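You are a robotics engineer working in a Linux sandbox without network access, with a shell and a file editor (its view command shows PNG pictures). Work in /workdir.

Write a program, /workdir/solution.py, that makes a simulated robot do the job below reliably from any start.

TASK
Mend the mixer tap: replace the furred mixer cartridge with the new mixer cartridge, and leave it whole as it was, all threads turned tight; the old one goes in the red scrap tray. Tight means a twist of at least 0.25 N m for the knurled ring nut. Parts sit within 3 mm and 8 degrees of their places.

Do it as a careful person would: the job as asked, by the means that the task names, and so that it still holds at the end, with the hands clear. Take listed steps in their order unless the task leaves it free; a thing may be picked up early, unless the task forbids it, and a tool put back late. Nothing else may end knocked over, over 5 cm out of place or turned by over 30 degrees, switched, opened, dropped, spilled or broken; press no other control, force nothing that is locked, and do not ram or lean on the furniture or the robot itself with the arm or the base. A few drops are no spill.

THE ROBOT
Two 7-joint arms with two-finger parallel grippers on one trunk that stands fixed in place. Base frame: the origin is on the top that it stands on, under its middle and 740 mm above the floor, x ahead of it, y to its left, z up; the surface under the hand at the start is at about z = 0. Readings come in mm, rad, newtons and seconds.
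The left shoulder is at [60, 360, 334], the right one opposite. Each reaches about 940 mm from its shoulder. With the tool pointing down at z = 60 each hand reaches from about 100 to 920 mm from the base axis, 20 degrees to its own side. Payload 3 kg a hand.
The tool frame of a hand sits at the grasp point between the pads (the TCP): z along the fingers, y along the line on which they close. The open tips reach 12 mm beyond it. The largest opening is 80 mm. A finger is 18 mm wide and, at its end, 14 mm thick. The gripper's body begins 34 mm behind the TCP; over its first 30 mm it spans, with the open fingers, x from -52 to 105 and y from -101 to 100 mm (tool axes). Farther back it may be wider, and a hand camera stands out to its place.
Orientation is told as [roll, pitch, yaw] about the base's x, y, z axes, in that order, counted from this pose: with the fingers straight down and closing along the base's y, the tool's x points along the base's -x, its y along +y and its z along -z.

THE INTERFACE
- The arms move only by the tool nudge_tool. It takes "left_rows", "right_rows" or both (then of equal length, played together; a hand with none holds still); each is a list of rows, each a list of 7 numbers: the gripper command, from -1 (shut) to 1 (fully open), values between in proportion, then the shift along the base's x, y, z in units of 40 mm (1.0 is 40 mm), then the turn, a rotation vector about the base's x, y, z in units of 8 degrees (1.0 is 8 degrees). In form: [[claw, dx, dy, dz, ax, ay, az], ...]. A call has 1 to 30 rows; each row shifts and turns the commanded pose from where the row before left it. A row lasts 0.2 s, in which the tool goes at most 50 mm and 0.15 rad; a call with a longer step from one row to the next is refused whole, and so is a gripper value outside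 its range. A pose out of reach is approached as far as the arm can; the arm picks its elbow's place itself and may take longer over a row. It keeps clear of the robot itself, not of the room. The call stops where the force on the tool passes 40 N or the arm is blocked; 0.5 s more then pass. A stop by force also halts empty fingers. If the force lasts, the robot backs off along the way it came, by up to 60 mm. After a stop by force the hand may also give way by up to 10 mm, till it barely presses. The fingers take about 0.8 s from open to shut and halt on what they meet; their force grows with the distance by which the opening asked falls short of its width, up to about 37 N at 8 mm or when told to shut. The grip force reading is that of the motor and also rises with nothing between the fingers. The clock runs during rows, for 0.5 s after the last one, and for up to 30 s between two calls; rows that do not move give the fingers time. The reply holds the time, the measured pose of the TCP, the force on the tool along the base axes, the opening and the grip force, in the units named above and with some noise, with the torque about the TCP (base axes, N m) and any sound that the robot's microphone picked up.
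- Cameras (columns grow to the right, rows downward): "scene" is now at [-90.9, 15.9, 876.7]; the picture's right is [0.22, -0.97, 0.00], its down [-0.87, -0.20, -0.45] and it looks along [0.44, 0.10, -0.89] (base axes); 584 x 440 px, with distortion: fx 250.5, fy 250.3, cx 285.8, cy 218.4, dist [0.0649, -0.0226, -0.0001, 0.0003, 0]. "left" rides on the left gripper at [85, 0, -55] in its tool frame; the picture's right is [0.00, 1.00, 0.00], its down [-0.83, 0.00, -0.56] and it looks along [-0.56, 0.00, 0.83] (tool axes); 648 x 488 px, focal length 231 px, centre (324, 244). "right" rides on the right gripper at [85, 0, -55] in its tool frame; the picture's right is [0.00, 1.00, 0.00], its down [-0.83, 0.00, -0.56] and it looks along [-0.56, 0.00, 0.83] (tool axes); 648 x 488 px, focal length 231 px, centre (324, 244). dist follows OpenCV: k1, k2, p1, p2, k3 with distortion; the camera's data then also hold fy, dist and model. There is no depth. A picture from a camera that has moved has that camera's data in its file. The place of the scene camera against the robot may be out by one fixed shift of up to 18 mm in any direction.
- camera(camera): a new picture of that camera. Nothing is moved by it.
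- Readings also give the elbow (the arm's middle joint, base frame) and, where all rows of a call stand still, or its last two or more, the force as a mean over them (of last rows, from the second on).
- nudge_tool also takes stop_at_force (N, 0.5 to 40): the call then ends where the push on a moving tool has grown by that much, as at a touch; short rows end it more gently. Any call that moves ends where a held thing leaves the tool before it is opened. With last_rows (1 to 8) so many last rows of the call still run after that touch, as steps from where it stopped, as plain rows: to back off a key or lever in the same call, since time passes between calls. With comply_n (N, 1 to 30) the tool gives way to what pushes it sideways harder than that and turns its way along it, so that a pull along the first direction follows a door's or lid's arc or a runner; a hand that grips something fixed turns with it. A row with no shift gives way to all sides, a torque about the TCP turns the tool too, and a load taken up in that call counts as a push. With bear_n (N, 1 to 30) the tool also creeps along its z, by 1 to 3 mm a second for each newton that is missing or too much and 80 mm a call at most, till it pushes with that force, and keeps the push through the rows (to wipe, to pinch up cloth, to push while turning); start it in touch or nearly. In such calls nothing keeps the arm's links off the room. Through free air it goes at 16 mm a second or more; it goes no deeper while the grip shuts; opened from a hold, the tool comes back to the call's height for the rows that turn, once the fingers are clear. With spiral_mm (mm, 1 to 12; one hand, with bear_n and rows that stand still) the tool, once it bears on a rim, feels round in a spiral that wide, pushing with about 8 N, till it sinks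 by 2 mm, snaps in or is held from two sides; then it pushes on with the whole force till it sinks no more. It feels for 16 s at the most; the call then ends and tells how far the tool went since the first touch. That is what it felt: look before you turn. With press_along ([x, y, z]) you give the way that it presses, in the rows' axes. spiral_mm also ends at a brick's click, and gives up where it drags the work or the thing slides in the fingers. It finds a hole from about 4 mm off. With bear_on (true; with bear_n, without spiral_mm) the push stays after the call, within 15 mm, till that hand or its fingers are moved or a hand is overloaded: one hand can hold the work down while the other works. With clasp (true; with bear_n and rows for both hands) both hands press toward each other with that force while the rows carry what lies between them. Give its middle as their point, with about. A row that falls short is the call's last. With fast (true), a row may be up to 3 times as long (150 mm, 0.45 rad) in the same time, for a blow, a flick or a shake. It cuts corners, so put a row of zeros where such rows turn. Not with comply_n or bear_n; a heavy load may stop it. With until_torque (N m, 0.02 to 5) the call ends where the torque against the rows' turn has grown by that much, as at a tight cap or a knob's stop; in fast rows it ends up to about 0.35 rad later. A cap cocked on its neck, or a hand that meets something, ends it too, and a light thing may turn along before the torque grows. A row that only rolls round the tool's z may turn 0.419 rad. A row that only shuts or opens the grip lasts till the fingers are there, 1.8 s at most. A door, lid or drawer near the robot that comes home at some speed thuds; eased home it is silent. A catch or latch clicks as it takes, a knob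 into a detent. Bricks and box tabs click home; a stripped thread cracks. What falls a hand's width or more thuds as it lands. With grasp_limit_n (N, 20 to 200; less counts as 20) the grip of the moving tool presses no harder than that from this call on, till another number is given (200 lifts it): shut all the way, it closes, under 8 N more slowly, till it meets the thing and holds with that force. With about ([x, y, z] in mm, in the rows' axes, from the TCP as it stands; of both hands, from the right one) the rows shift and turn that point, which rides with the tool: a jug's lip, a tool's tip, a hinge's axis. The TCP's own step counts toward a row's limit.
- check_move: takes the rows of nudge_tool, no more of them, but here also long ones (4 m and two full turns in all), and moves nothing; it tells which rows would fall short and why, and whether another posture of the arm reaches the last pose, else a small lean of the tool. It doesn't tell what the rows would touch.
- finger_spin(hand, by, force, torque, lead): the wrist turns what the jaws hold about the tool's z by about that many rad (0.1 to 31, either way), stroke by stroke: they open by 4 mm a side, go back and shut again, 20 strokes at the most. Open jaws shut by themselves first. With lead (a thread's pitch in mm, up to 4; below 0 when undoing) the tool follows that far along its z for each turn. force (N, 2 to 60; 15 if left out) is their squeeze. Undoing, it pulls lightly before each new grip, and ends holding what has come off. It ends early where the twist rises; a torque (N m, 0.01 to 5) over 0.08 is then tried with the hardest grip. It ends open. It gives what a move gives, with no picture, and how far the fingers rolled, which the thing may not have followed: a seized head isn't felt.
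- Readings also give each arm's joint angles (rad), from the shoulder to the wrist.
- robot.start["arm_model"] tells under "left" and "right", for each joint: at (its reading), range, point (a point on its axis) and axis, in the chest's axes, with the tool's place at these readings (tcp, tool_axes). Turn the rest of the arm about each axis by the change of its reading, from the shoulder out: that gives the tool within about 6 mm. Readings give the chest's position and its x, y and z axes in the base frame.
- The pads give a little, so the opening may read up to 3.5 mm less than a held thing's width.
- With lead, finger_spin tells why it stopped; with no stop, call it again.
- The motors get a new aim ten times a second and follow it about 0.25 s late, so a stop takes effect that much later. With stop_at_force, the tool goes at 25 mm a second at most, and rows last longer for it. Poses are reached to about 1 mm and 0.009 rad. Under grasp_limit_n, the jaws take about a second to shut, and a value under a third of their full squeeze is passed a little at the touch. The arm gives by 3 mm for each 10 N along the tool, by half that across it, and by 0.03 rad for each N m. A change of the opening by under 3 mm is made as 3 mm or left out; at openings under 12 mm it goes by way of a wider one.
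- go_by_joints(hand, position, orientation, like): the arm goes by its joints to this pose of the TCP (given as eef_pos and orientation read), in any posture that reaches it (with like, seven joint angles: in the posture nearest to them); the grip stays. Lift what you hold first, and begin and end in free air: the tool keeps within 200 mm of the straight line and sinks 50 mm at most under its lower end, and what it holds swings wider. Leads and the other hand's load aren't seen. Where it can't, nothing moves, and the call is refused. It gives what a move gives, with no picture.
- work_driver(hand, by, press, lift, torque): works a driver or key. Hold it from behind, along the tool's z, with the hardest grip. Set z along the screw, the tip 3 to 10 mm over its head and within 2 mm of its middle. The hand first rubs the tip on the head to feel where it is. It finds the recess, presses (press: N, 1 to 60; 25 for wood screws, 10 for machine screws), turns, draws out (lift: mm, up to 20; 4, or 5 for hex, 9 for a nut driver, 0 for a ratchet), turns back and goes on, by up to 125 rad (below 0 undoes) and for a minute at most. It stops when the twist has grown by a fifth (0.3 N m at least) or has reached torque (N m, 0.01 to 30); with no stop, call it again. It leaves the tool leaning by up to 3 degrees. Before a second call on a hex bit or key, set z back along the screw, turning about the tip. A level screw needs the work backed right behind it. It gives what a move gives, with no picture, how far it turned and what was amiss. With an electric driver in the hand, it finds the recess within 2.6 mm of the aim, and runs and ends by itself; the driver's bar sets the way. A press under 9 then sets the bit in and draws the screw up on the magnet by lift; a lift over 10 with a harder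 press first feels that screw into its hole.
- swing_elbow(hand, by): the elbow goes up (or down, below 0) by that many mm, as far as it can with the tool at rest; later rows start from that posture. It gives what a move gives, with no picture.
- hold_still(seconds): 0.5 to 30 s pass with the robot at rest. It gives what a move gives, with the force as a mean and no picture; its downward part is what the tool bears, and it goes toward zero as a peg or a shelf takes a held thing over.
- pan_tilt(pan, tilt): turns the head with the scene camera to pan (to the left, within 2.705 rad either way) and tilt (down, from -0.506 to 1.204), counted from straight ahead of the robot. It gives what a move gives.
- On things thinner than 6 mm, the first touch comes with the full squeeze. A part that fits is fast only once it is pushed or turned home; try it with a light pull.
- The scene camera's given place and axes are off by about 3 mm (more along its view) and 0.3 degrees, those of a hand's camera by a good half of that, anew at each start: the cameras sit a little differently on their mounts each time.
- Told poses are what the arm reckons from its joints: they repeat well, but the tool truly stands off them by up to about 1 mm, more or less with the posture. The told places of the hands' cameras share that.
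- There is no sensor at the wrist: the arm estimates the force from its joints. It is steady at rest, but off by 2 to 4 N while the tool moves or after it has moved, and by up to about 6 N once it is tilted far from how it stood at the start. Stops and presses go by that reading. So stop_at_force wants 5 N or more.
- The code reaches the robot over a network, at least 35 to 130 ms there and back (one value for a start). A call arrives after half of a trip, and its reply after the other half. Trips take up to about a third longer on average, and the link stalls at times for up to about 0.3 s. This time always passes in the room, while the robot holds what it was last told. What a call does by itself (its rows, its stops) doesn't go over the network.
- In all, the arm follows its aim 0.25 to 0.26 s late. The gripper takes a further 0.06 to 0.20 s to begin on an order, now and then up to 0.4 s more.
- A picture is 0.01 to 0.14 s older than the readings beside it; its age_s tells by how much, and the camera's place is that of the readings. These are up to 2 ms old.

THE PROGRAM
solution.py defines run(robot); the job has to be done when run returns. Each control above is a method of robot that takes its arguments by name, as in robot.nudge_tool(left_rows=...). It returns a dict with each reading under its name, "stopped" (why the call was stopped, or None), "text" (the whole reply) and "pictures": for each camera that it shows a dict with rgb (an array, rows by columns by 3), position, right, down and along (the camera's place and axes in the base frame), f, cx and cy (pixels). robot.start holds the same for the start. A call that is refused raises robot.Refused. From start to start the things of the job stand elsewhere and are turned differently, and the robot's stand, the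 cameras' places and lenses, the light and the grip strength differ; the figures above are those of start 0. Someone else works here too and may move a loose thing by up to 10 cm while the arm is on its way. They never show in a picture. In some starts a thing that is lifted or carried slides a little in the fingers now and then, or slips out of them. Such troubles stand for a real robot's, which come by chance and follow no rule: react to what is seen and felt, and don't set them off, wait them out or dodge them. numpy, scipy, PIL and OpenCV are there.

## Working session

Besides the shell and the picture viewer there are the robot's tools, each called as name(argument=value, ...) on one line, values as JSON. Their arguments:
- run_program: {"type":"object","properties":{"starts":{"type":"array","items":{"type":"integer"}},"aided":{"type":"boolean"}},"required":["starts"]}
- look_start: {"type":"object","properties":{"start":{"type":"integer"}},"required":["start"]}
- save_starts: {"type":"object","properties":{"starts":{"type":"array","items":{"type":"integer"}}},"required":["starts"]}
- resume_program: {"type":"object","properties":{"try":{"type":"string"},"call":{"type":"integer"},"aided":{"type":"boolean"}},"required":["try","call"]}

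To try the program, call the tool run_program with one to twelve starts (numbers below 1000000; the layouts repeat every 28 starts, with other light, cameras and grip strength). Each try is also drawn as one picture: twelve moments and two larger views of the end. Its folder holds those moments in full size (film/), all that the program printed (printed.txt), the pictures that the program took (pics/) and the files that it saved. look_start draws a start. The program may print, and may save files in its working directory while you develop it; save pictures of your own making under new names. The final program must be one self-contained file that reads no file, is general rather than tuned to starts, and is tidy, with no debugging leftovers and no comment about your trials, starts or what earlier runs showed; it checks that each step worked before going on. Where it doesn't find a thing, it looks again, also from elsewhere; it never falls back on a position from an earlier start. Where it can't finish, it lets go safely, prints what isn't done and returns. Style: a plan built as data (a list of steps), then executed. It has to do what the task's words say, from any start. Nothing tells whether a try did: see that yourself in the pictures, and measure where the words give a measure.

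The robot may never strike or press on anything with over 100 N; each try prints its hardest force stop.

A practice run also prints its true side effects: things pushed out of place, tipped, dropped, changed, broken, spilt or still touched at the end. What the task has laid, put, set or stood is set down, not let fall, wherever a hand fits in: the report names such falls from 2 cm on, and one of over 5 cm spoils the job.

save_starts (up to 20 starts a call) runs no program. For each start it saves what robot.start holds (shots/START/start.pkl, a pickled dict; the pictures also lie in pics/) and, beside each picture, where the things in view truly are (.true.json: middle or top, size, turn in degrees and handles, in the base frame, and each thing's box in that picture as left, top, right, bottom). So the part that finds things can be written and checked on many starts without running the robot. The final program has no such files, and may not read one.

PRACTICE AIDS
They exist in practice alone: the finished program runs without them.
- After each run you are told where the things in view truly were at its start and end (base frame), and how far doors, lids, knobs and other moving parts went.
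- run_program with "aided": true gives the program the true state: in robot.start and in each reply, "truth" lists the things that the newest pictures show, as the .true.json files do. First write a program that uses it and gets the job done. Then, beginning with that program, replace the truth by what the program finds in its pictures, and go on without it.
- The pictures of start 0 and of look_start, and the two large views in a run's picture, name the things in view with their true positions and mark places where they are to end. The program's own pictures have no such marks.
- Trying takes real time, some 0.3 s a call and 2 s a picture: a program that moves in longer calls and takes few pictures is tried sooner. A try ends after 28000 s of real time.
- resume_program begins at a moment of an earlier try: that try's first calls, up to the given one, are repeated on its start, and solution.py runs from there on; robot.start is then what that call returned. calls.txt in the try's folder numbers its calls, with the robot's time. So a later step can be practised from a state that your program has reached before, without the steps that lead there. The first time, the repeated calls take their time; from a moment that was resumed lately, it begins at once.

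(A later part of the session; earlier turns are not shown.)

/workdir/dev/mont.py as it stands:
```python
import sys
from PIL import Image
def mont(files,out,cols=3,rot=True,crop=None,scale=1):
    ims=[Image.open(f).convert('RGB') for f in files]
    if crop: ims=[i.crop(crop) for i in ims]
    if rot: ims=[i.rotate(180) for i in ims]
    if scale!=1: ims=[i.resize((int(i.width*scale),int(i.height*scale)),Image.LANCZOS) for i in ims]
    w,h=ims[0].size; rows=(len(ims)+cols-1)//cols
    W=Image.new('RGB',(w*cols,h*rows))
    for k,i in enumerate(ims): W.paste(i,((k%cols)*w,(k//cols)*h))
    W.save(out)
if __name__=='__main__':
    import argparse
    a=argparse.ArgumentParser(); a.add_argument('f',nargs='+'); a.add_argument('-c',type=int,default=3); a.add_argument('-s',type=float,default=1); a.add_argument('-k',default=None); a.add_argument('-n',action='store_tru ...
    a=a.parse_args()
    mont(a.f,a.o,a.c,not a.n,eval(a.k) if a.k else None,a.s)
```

View /workdir/m0.png

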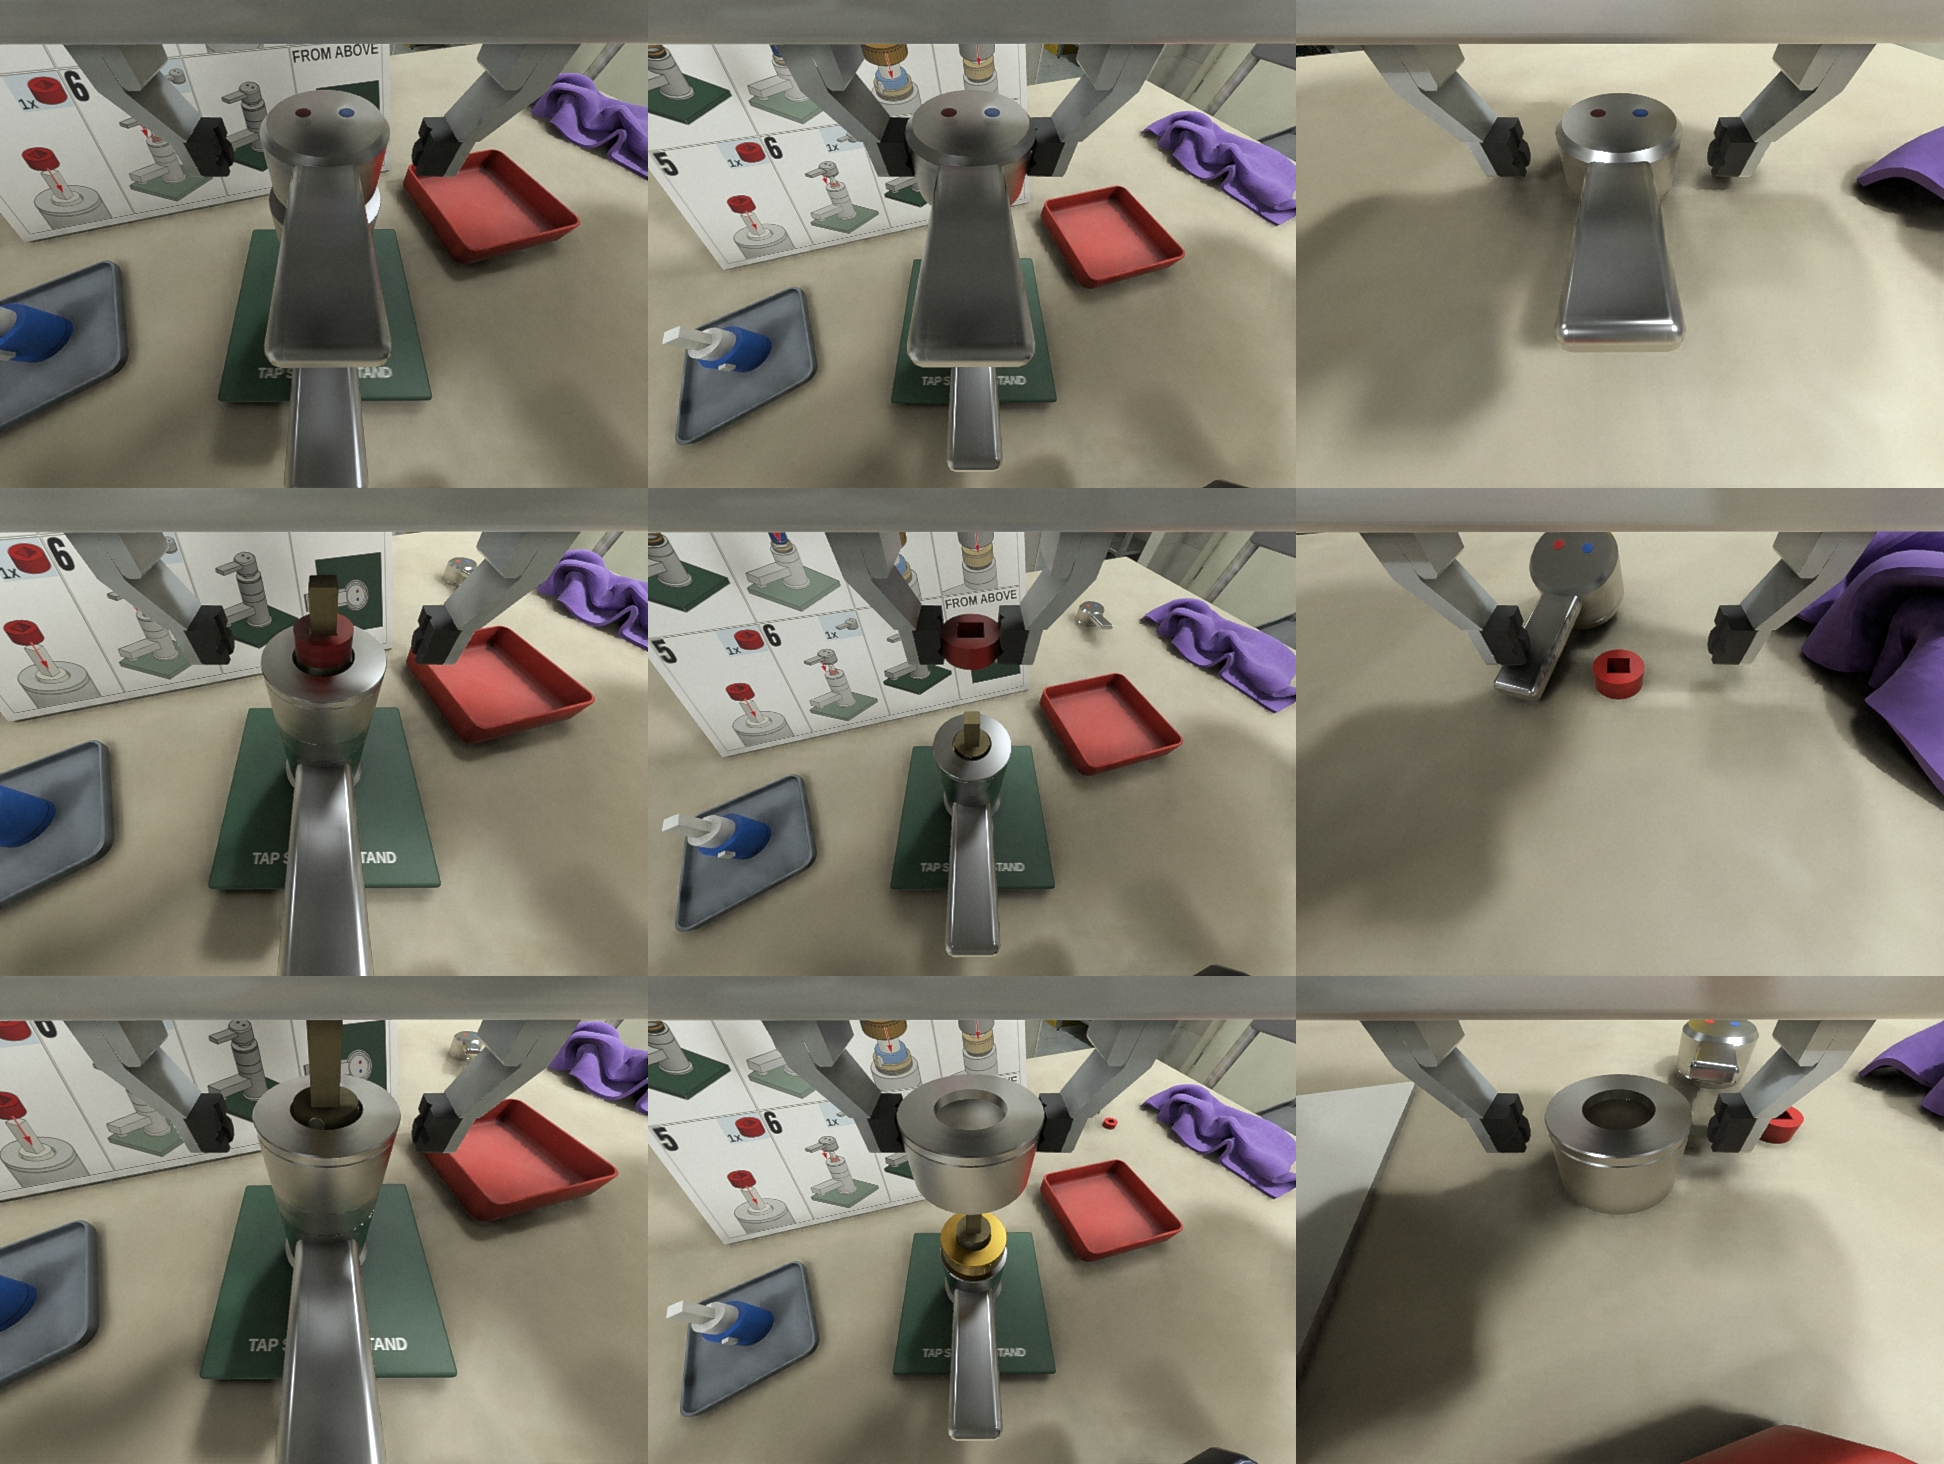

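View /workdir/m1.png

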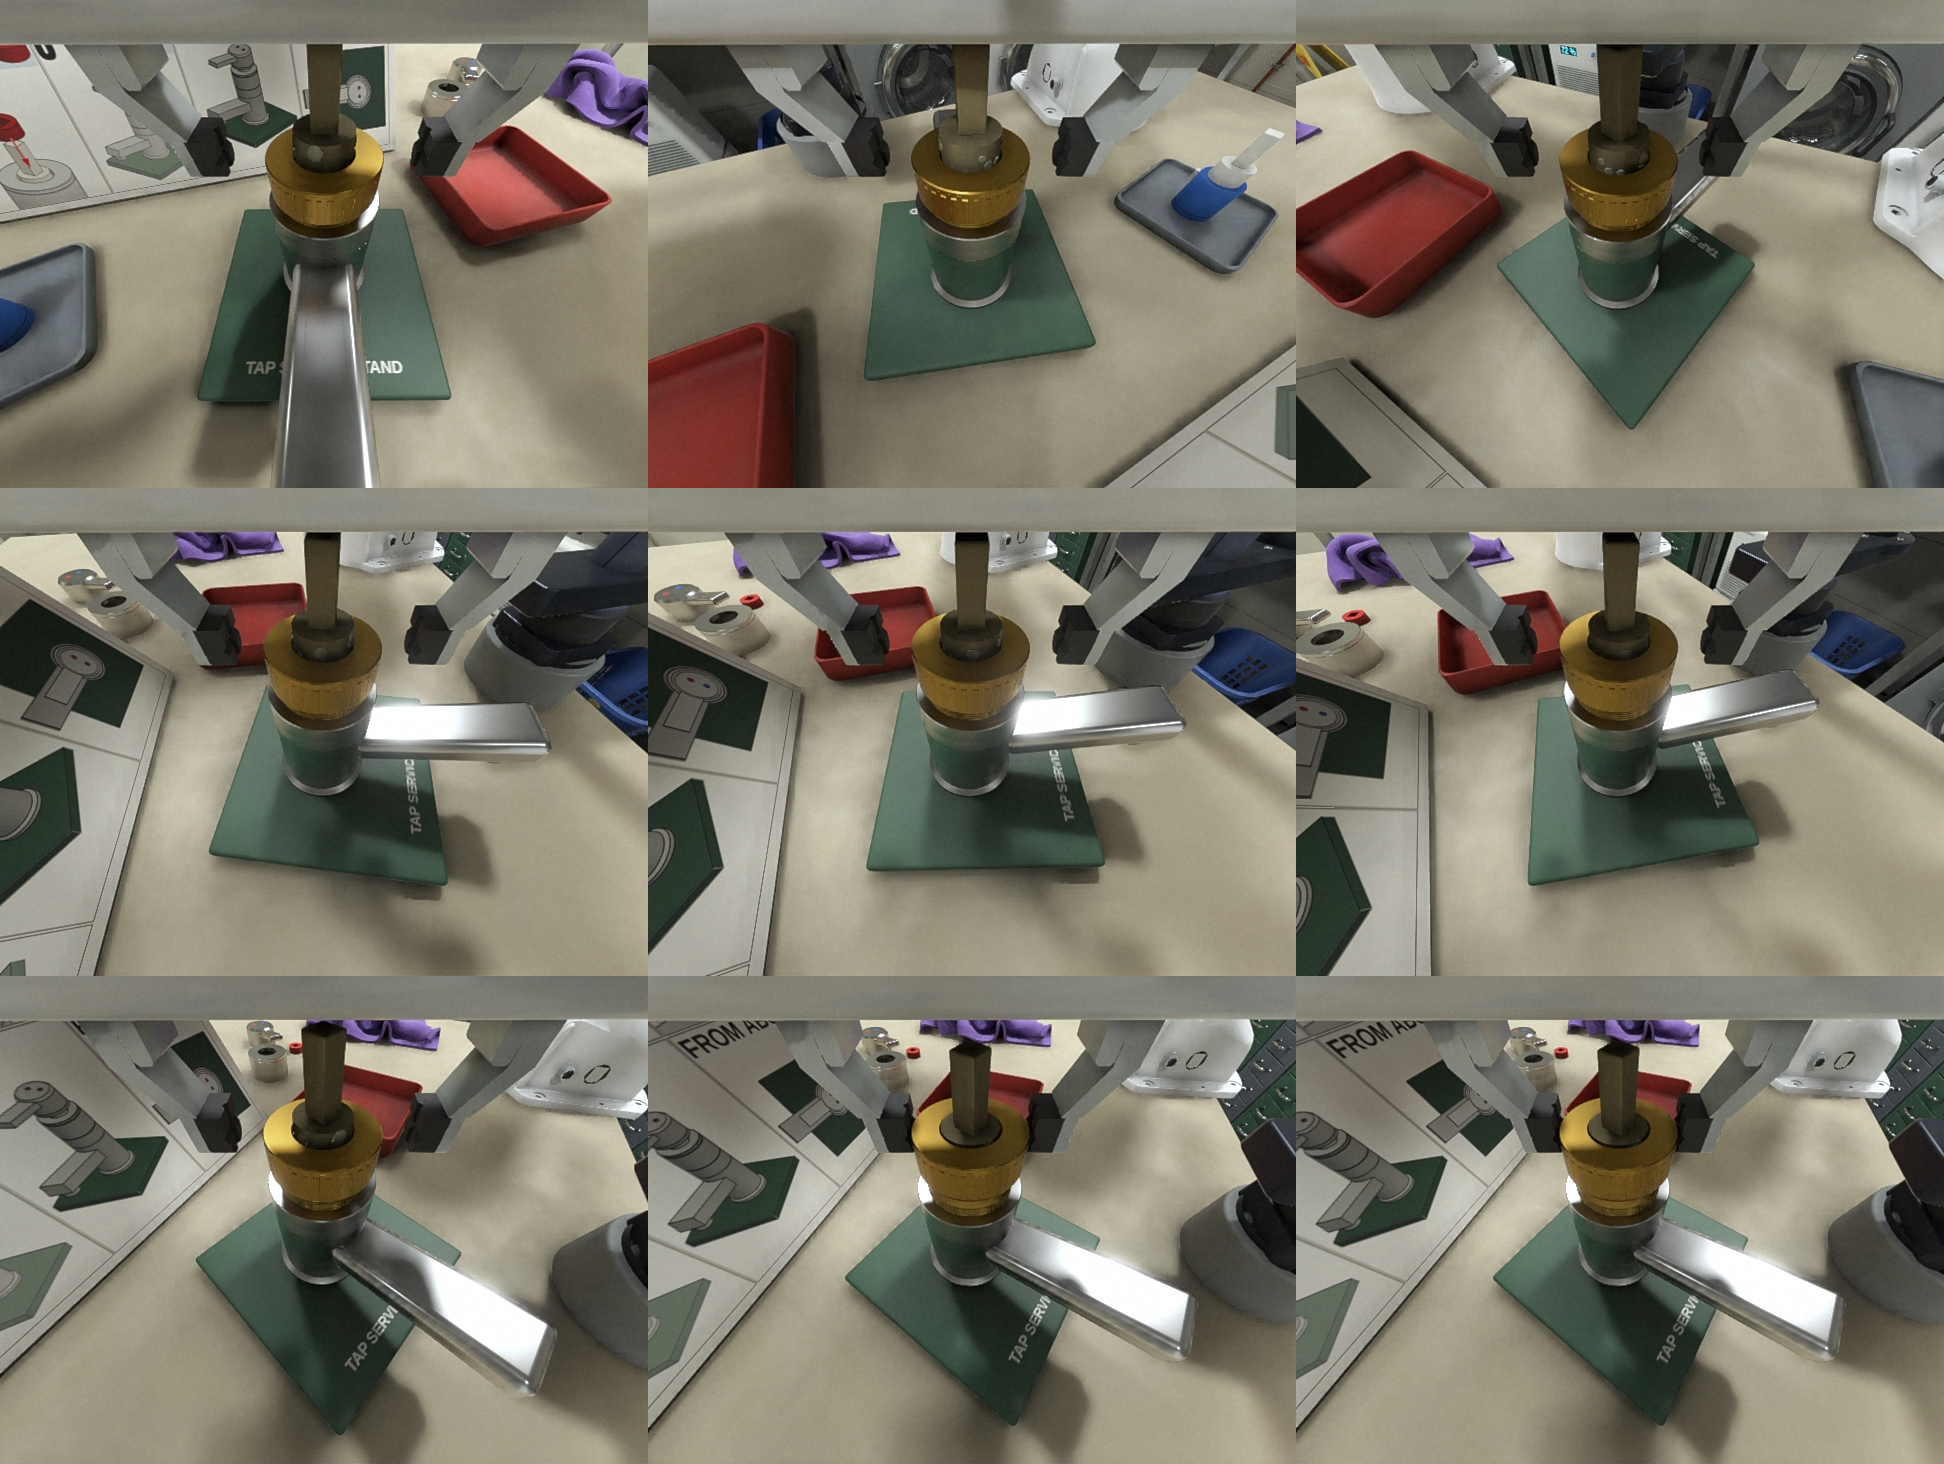

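```bash
cd /workdir; python3 dev/mont.py runs/009_start9/pics/{097,103,109,120,126,130,132,134}_right.png runs/012_start9/pics/143_right.png -c 3 -o /workdir/m0.png; python3 dev/mont.py runs/012_start9/pics/{146,150,152}_right.png runs/013_start9/pics/{153,160,163}_right.png runs/014_start9/pics/{165,179,181}_right.png -c 3 -o /workdir/m1.png
```

```text
(no output)
```

View /workdir/m0.png

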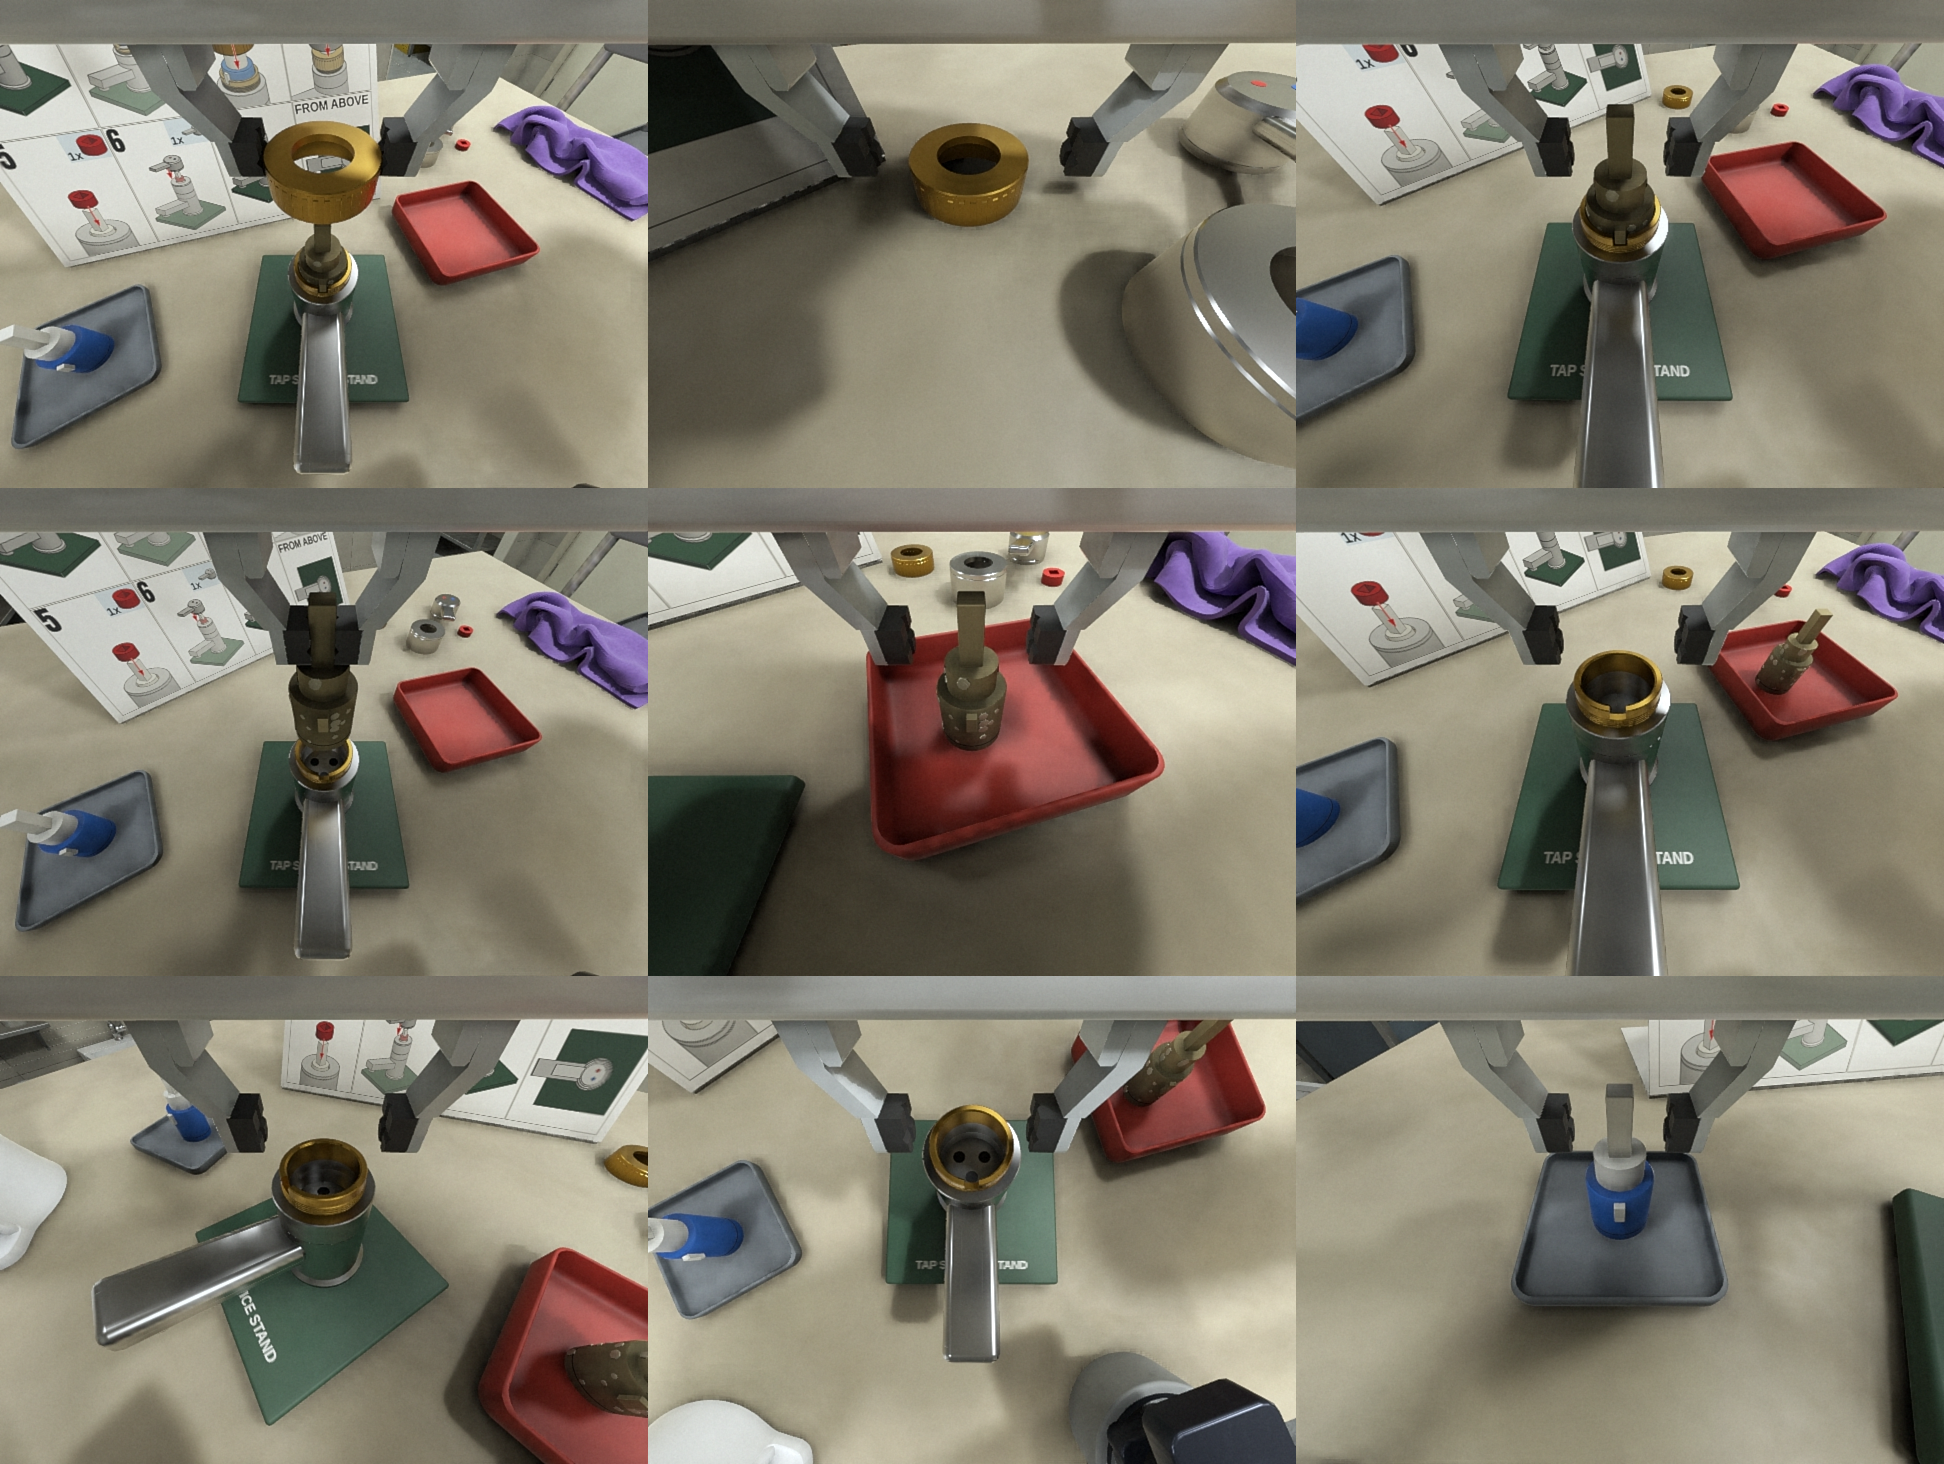

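View /workdir/m1.png

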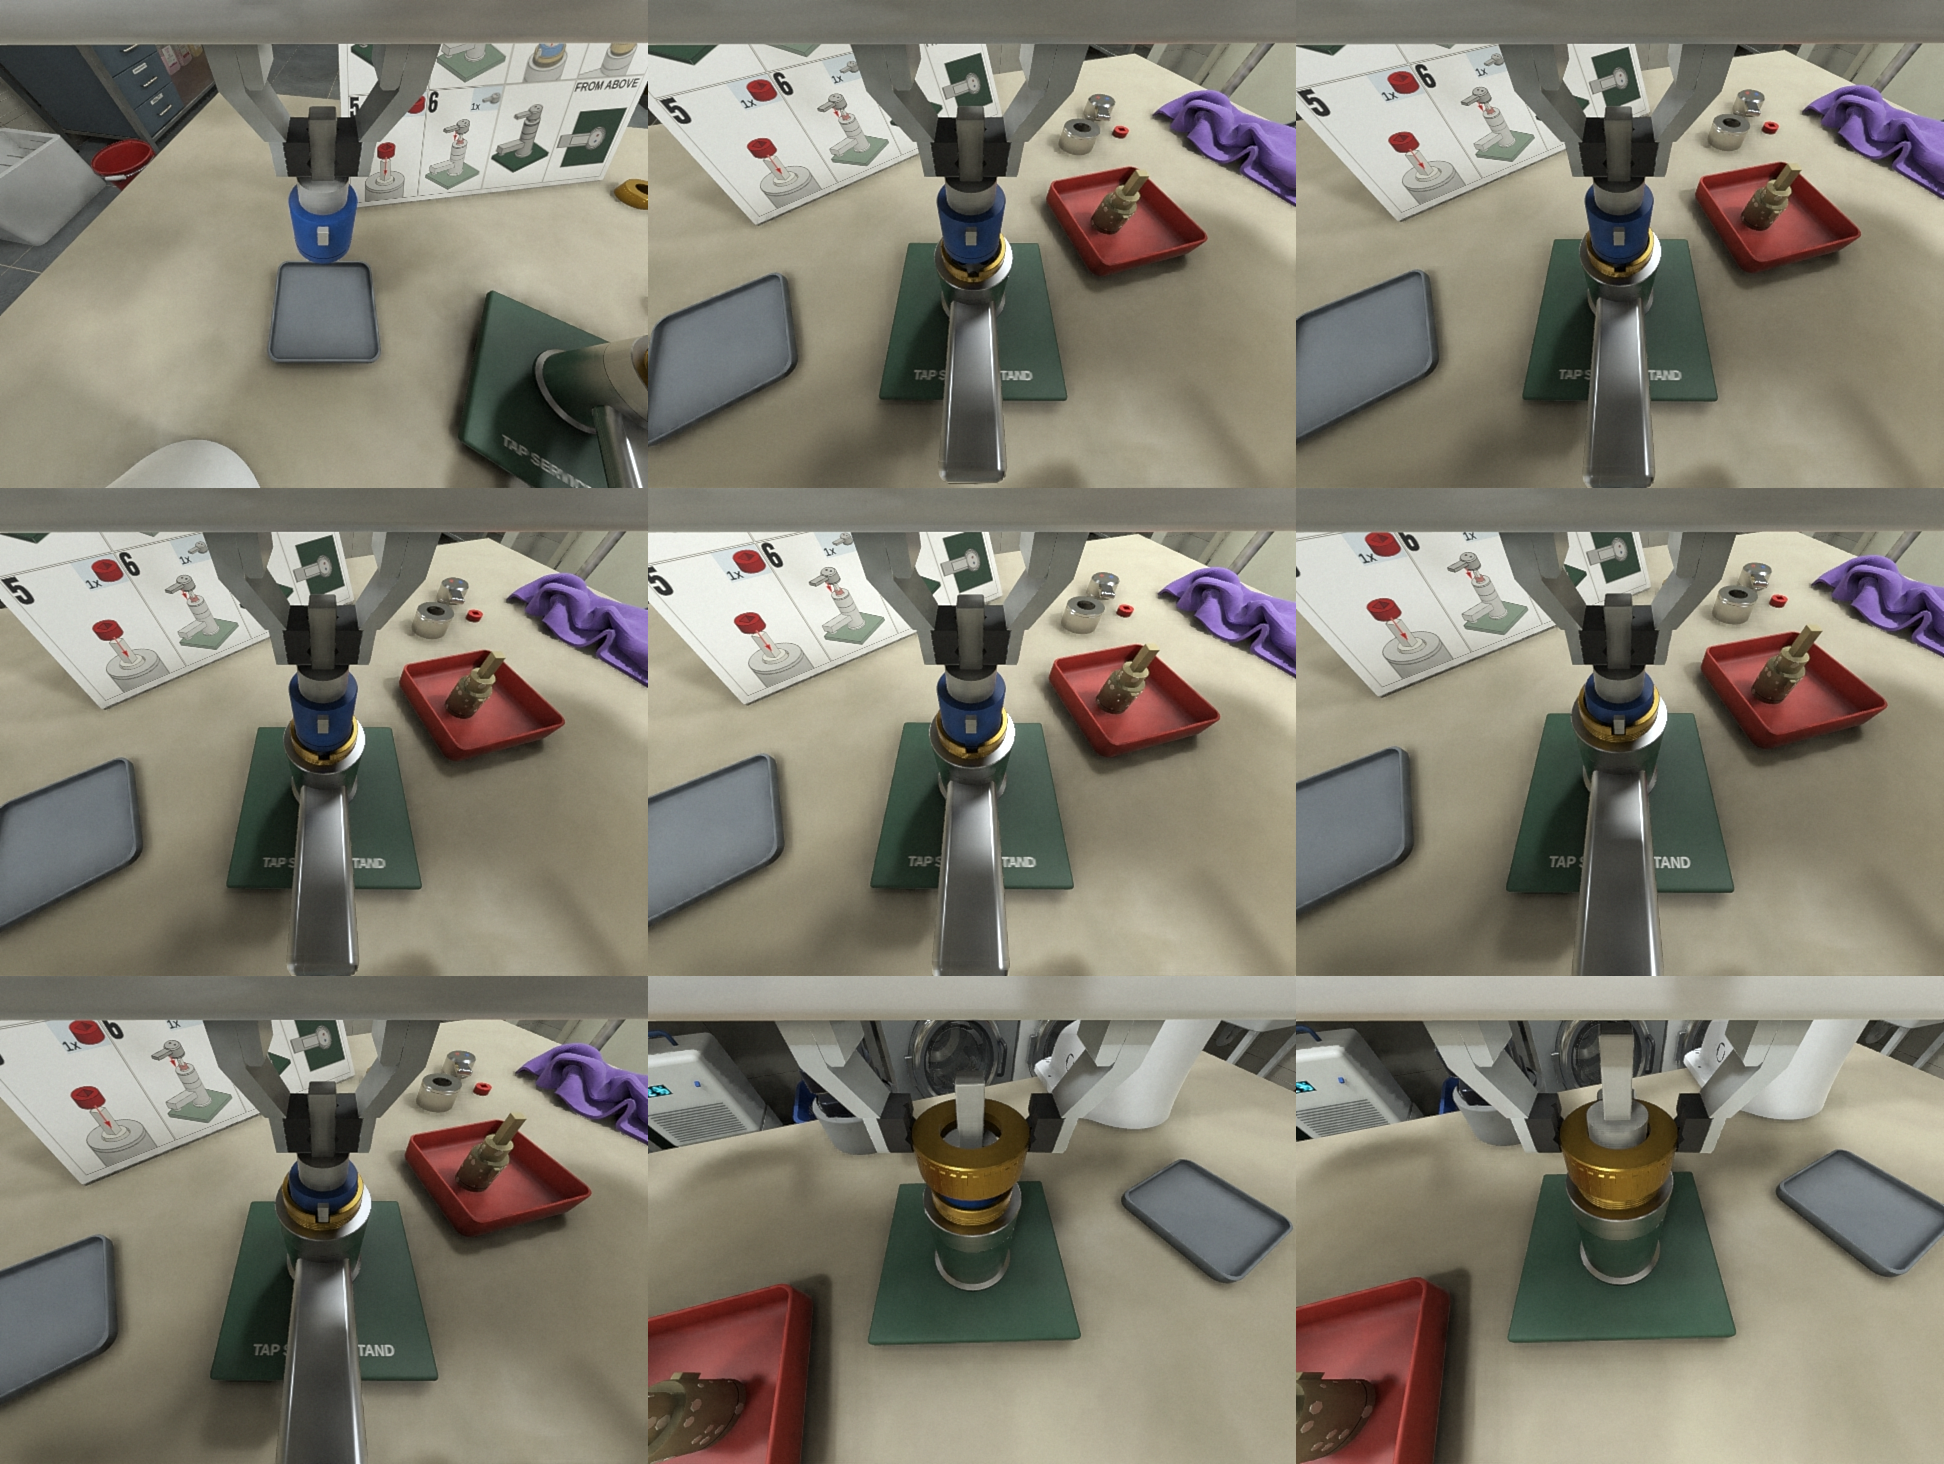

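```bash
cd /workdir; python3 dev/mont.py runs/006_start9/pics/{015,029,053}_right.png runs/009_start9/pics/097_right.png runs/012_start9/pics/{143,146}_right.png -c 3 -k "(244,220,404,410)" -s 4 -o /workdir/m0.png; python3 dev/mont.py runs/006_start9/pics/021_right.png runs/007_start9/pics/074_right.png -c 2 -k "(180,50,470,300)" -s 3.2 -o /workdir/m1.png
```

```text
(no output)
```

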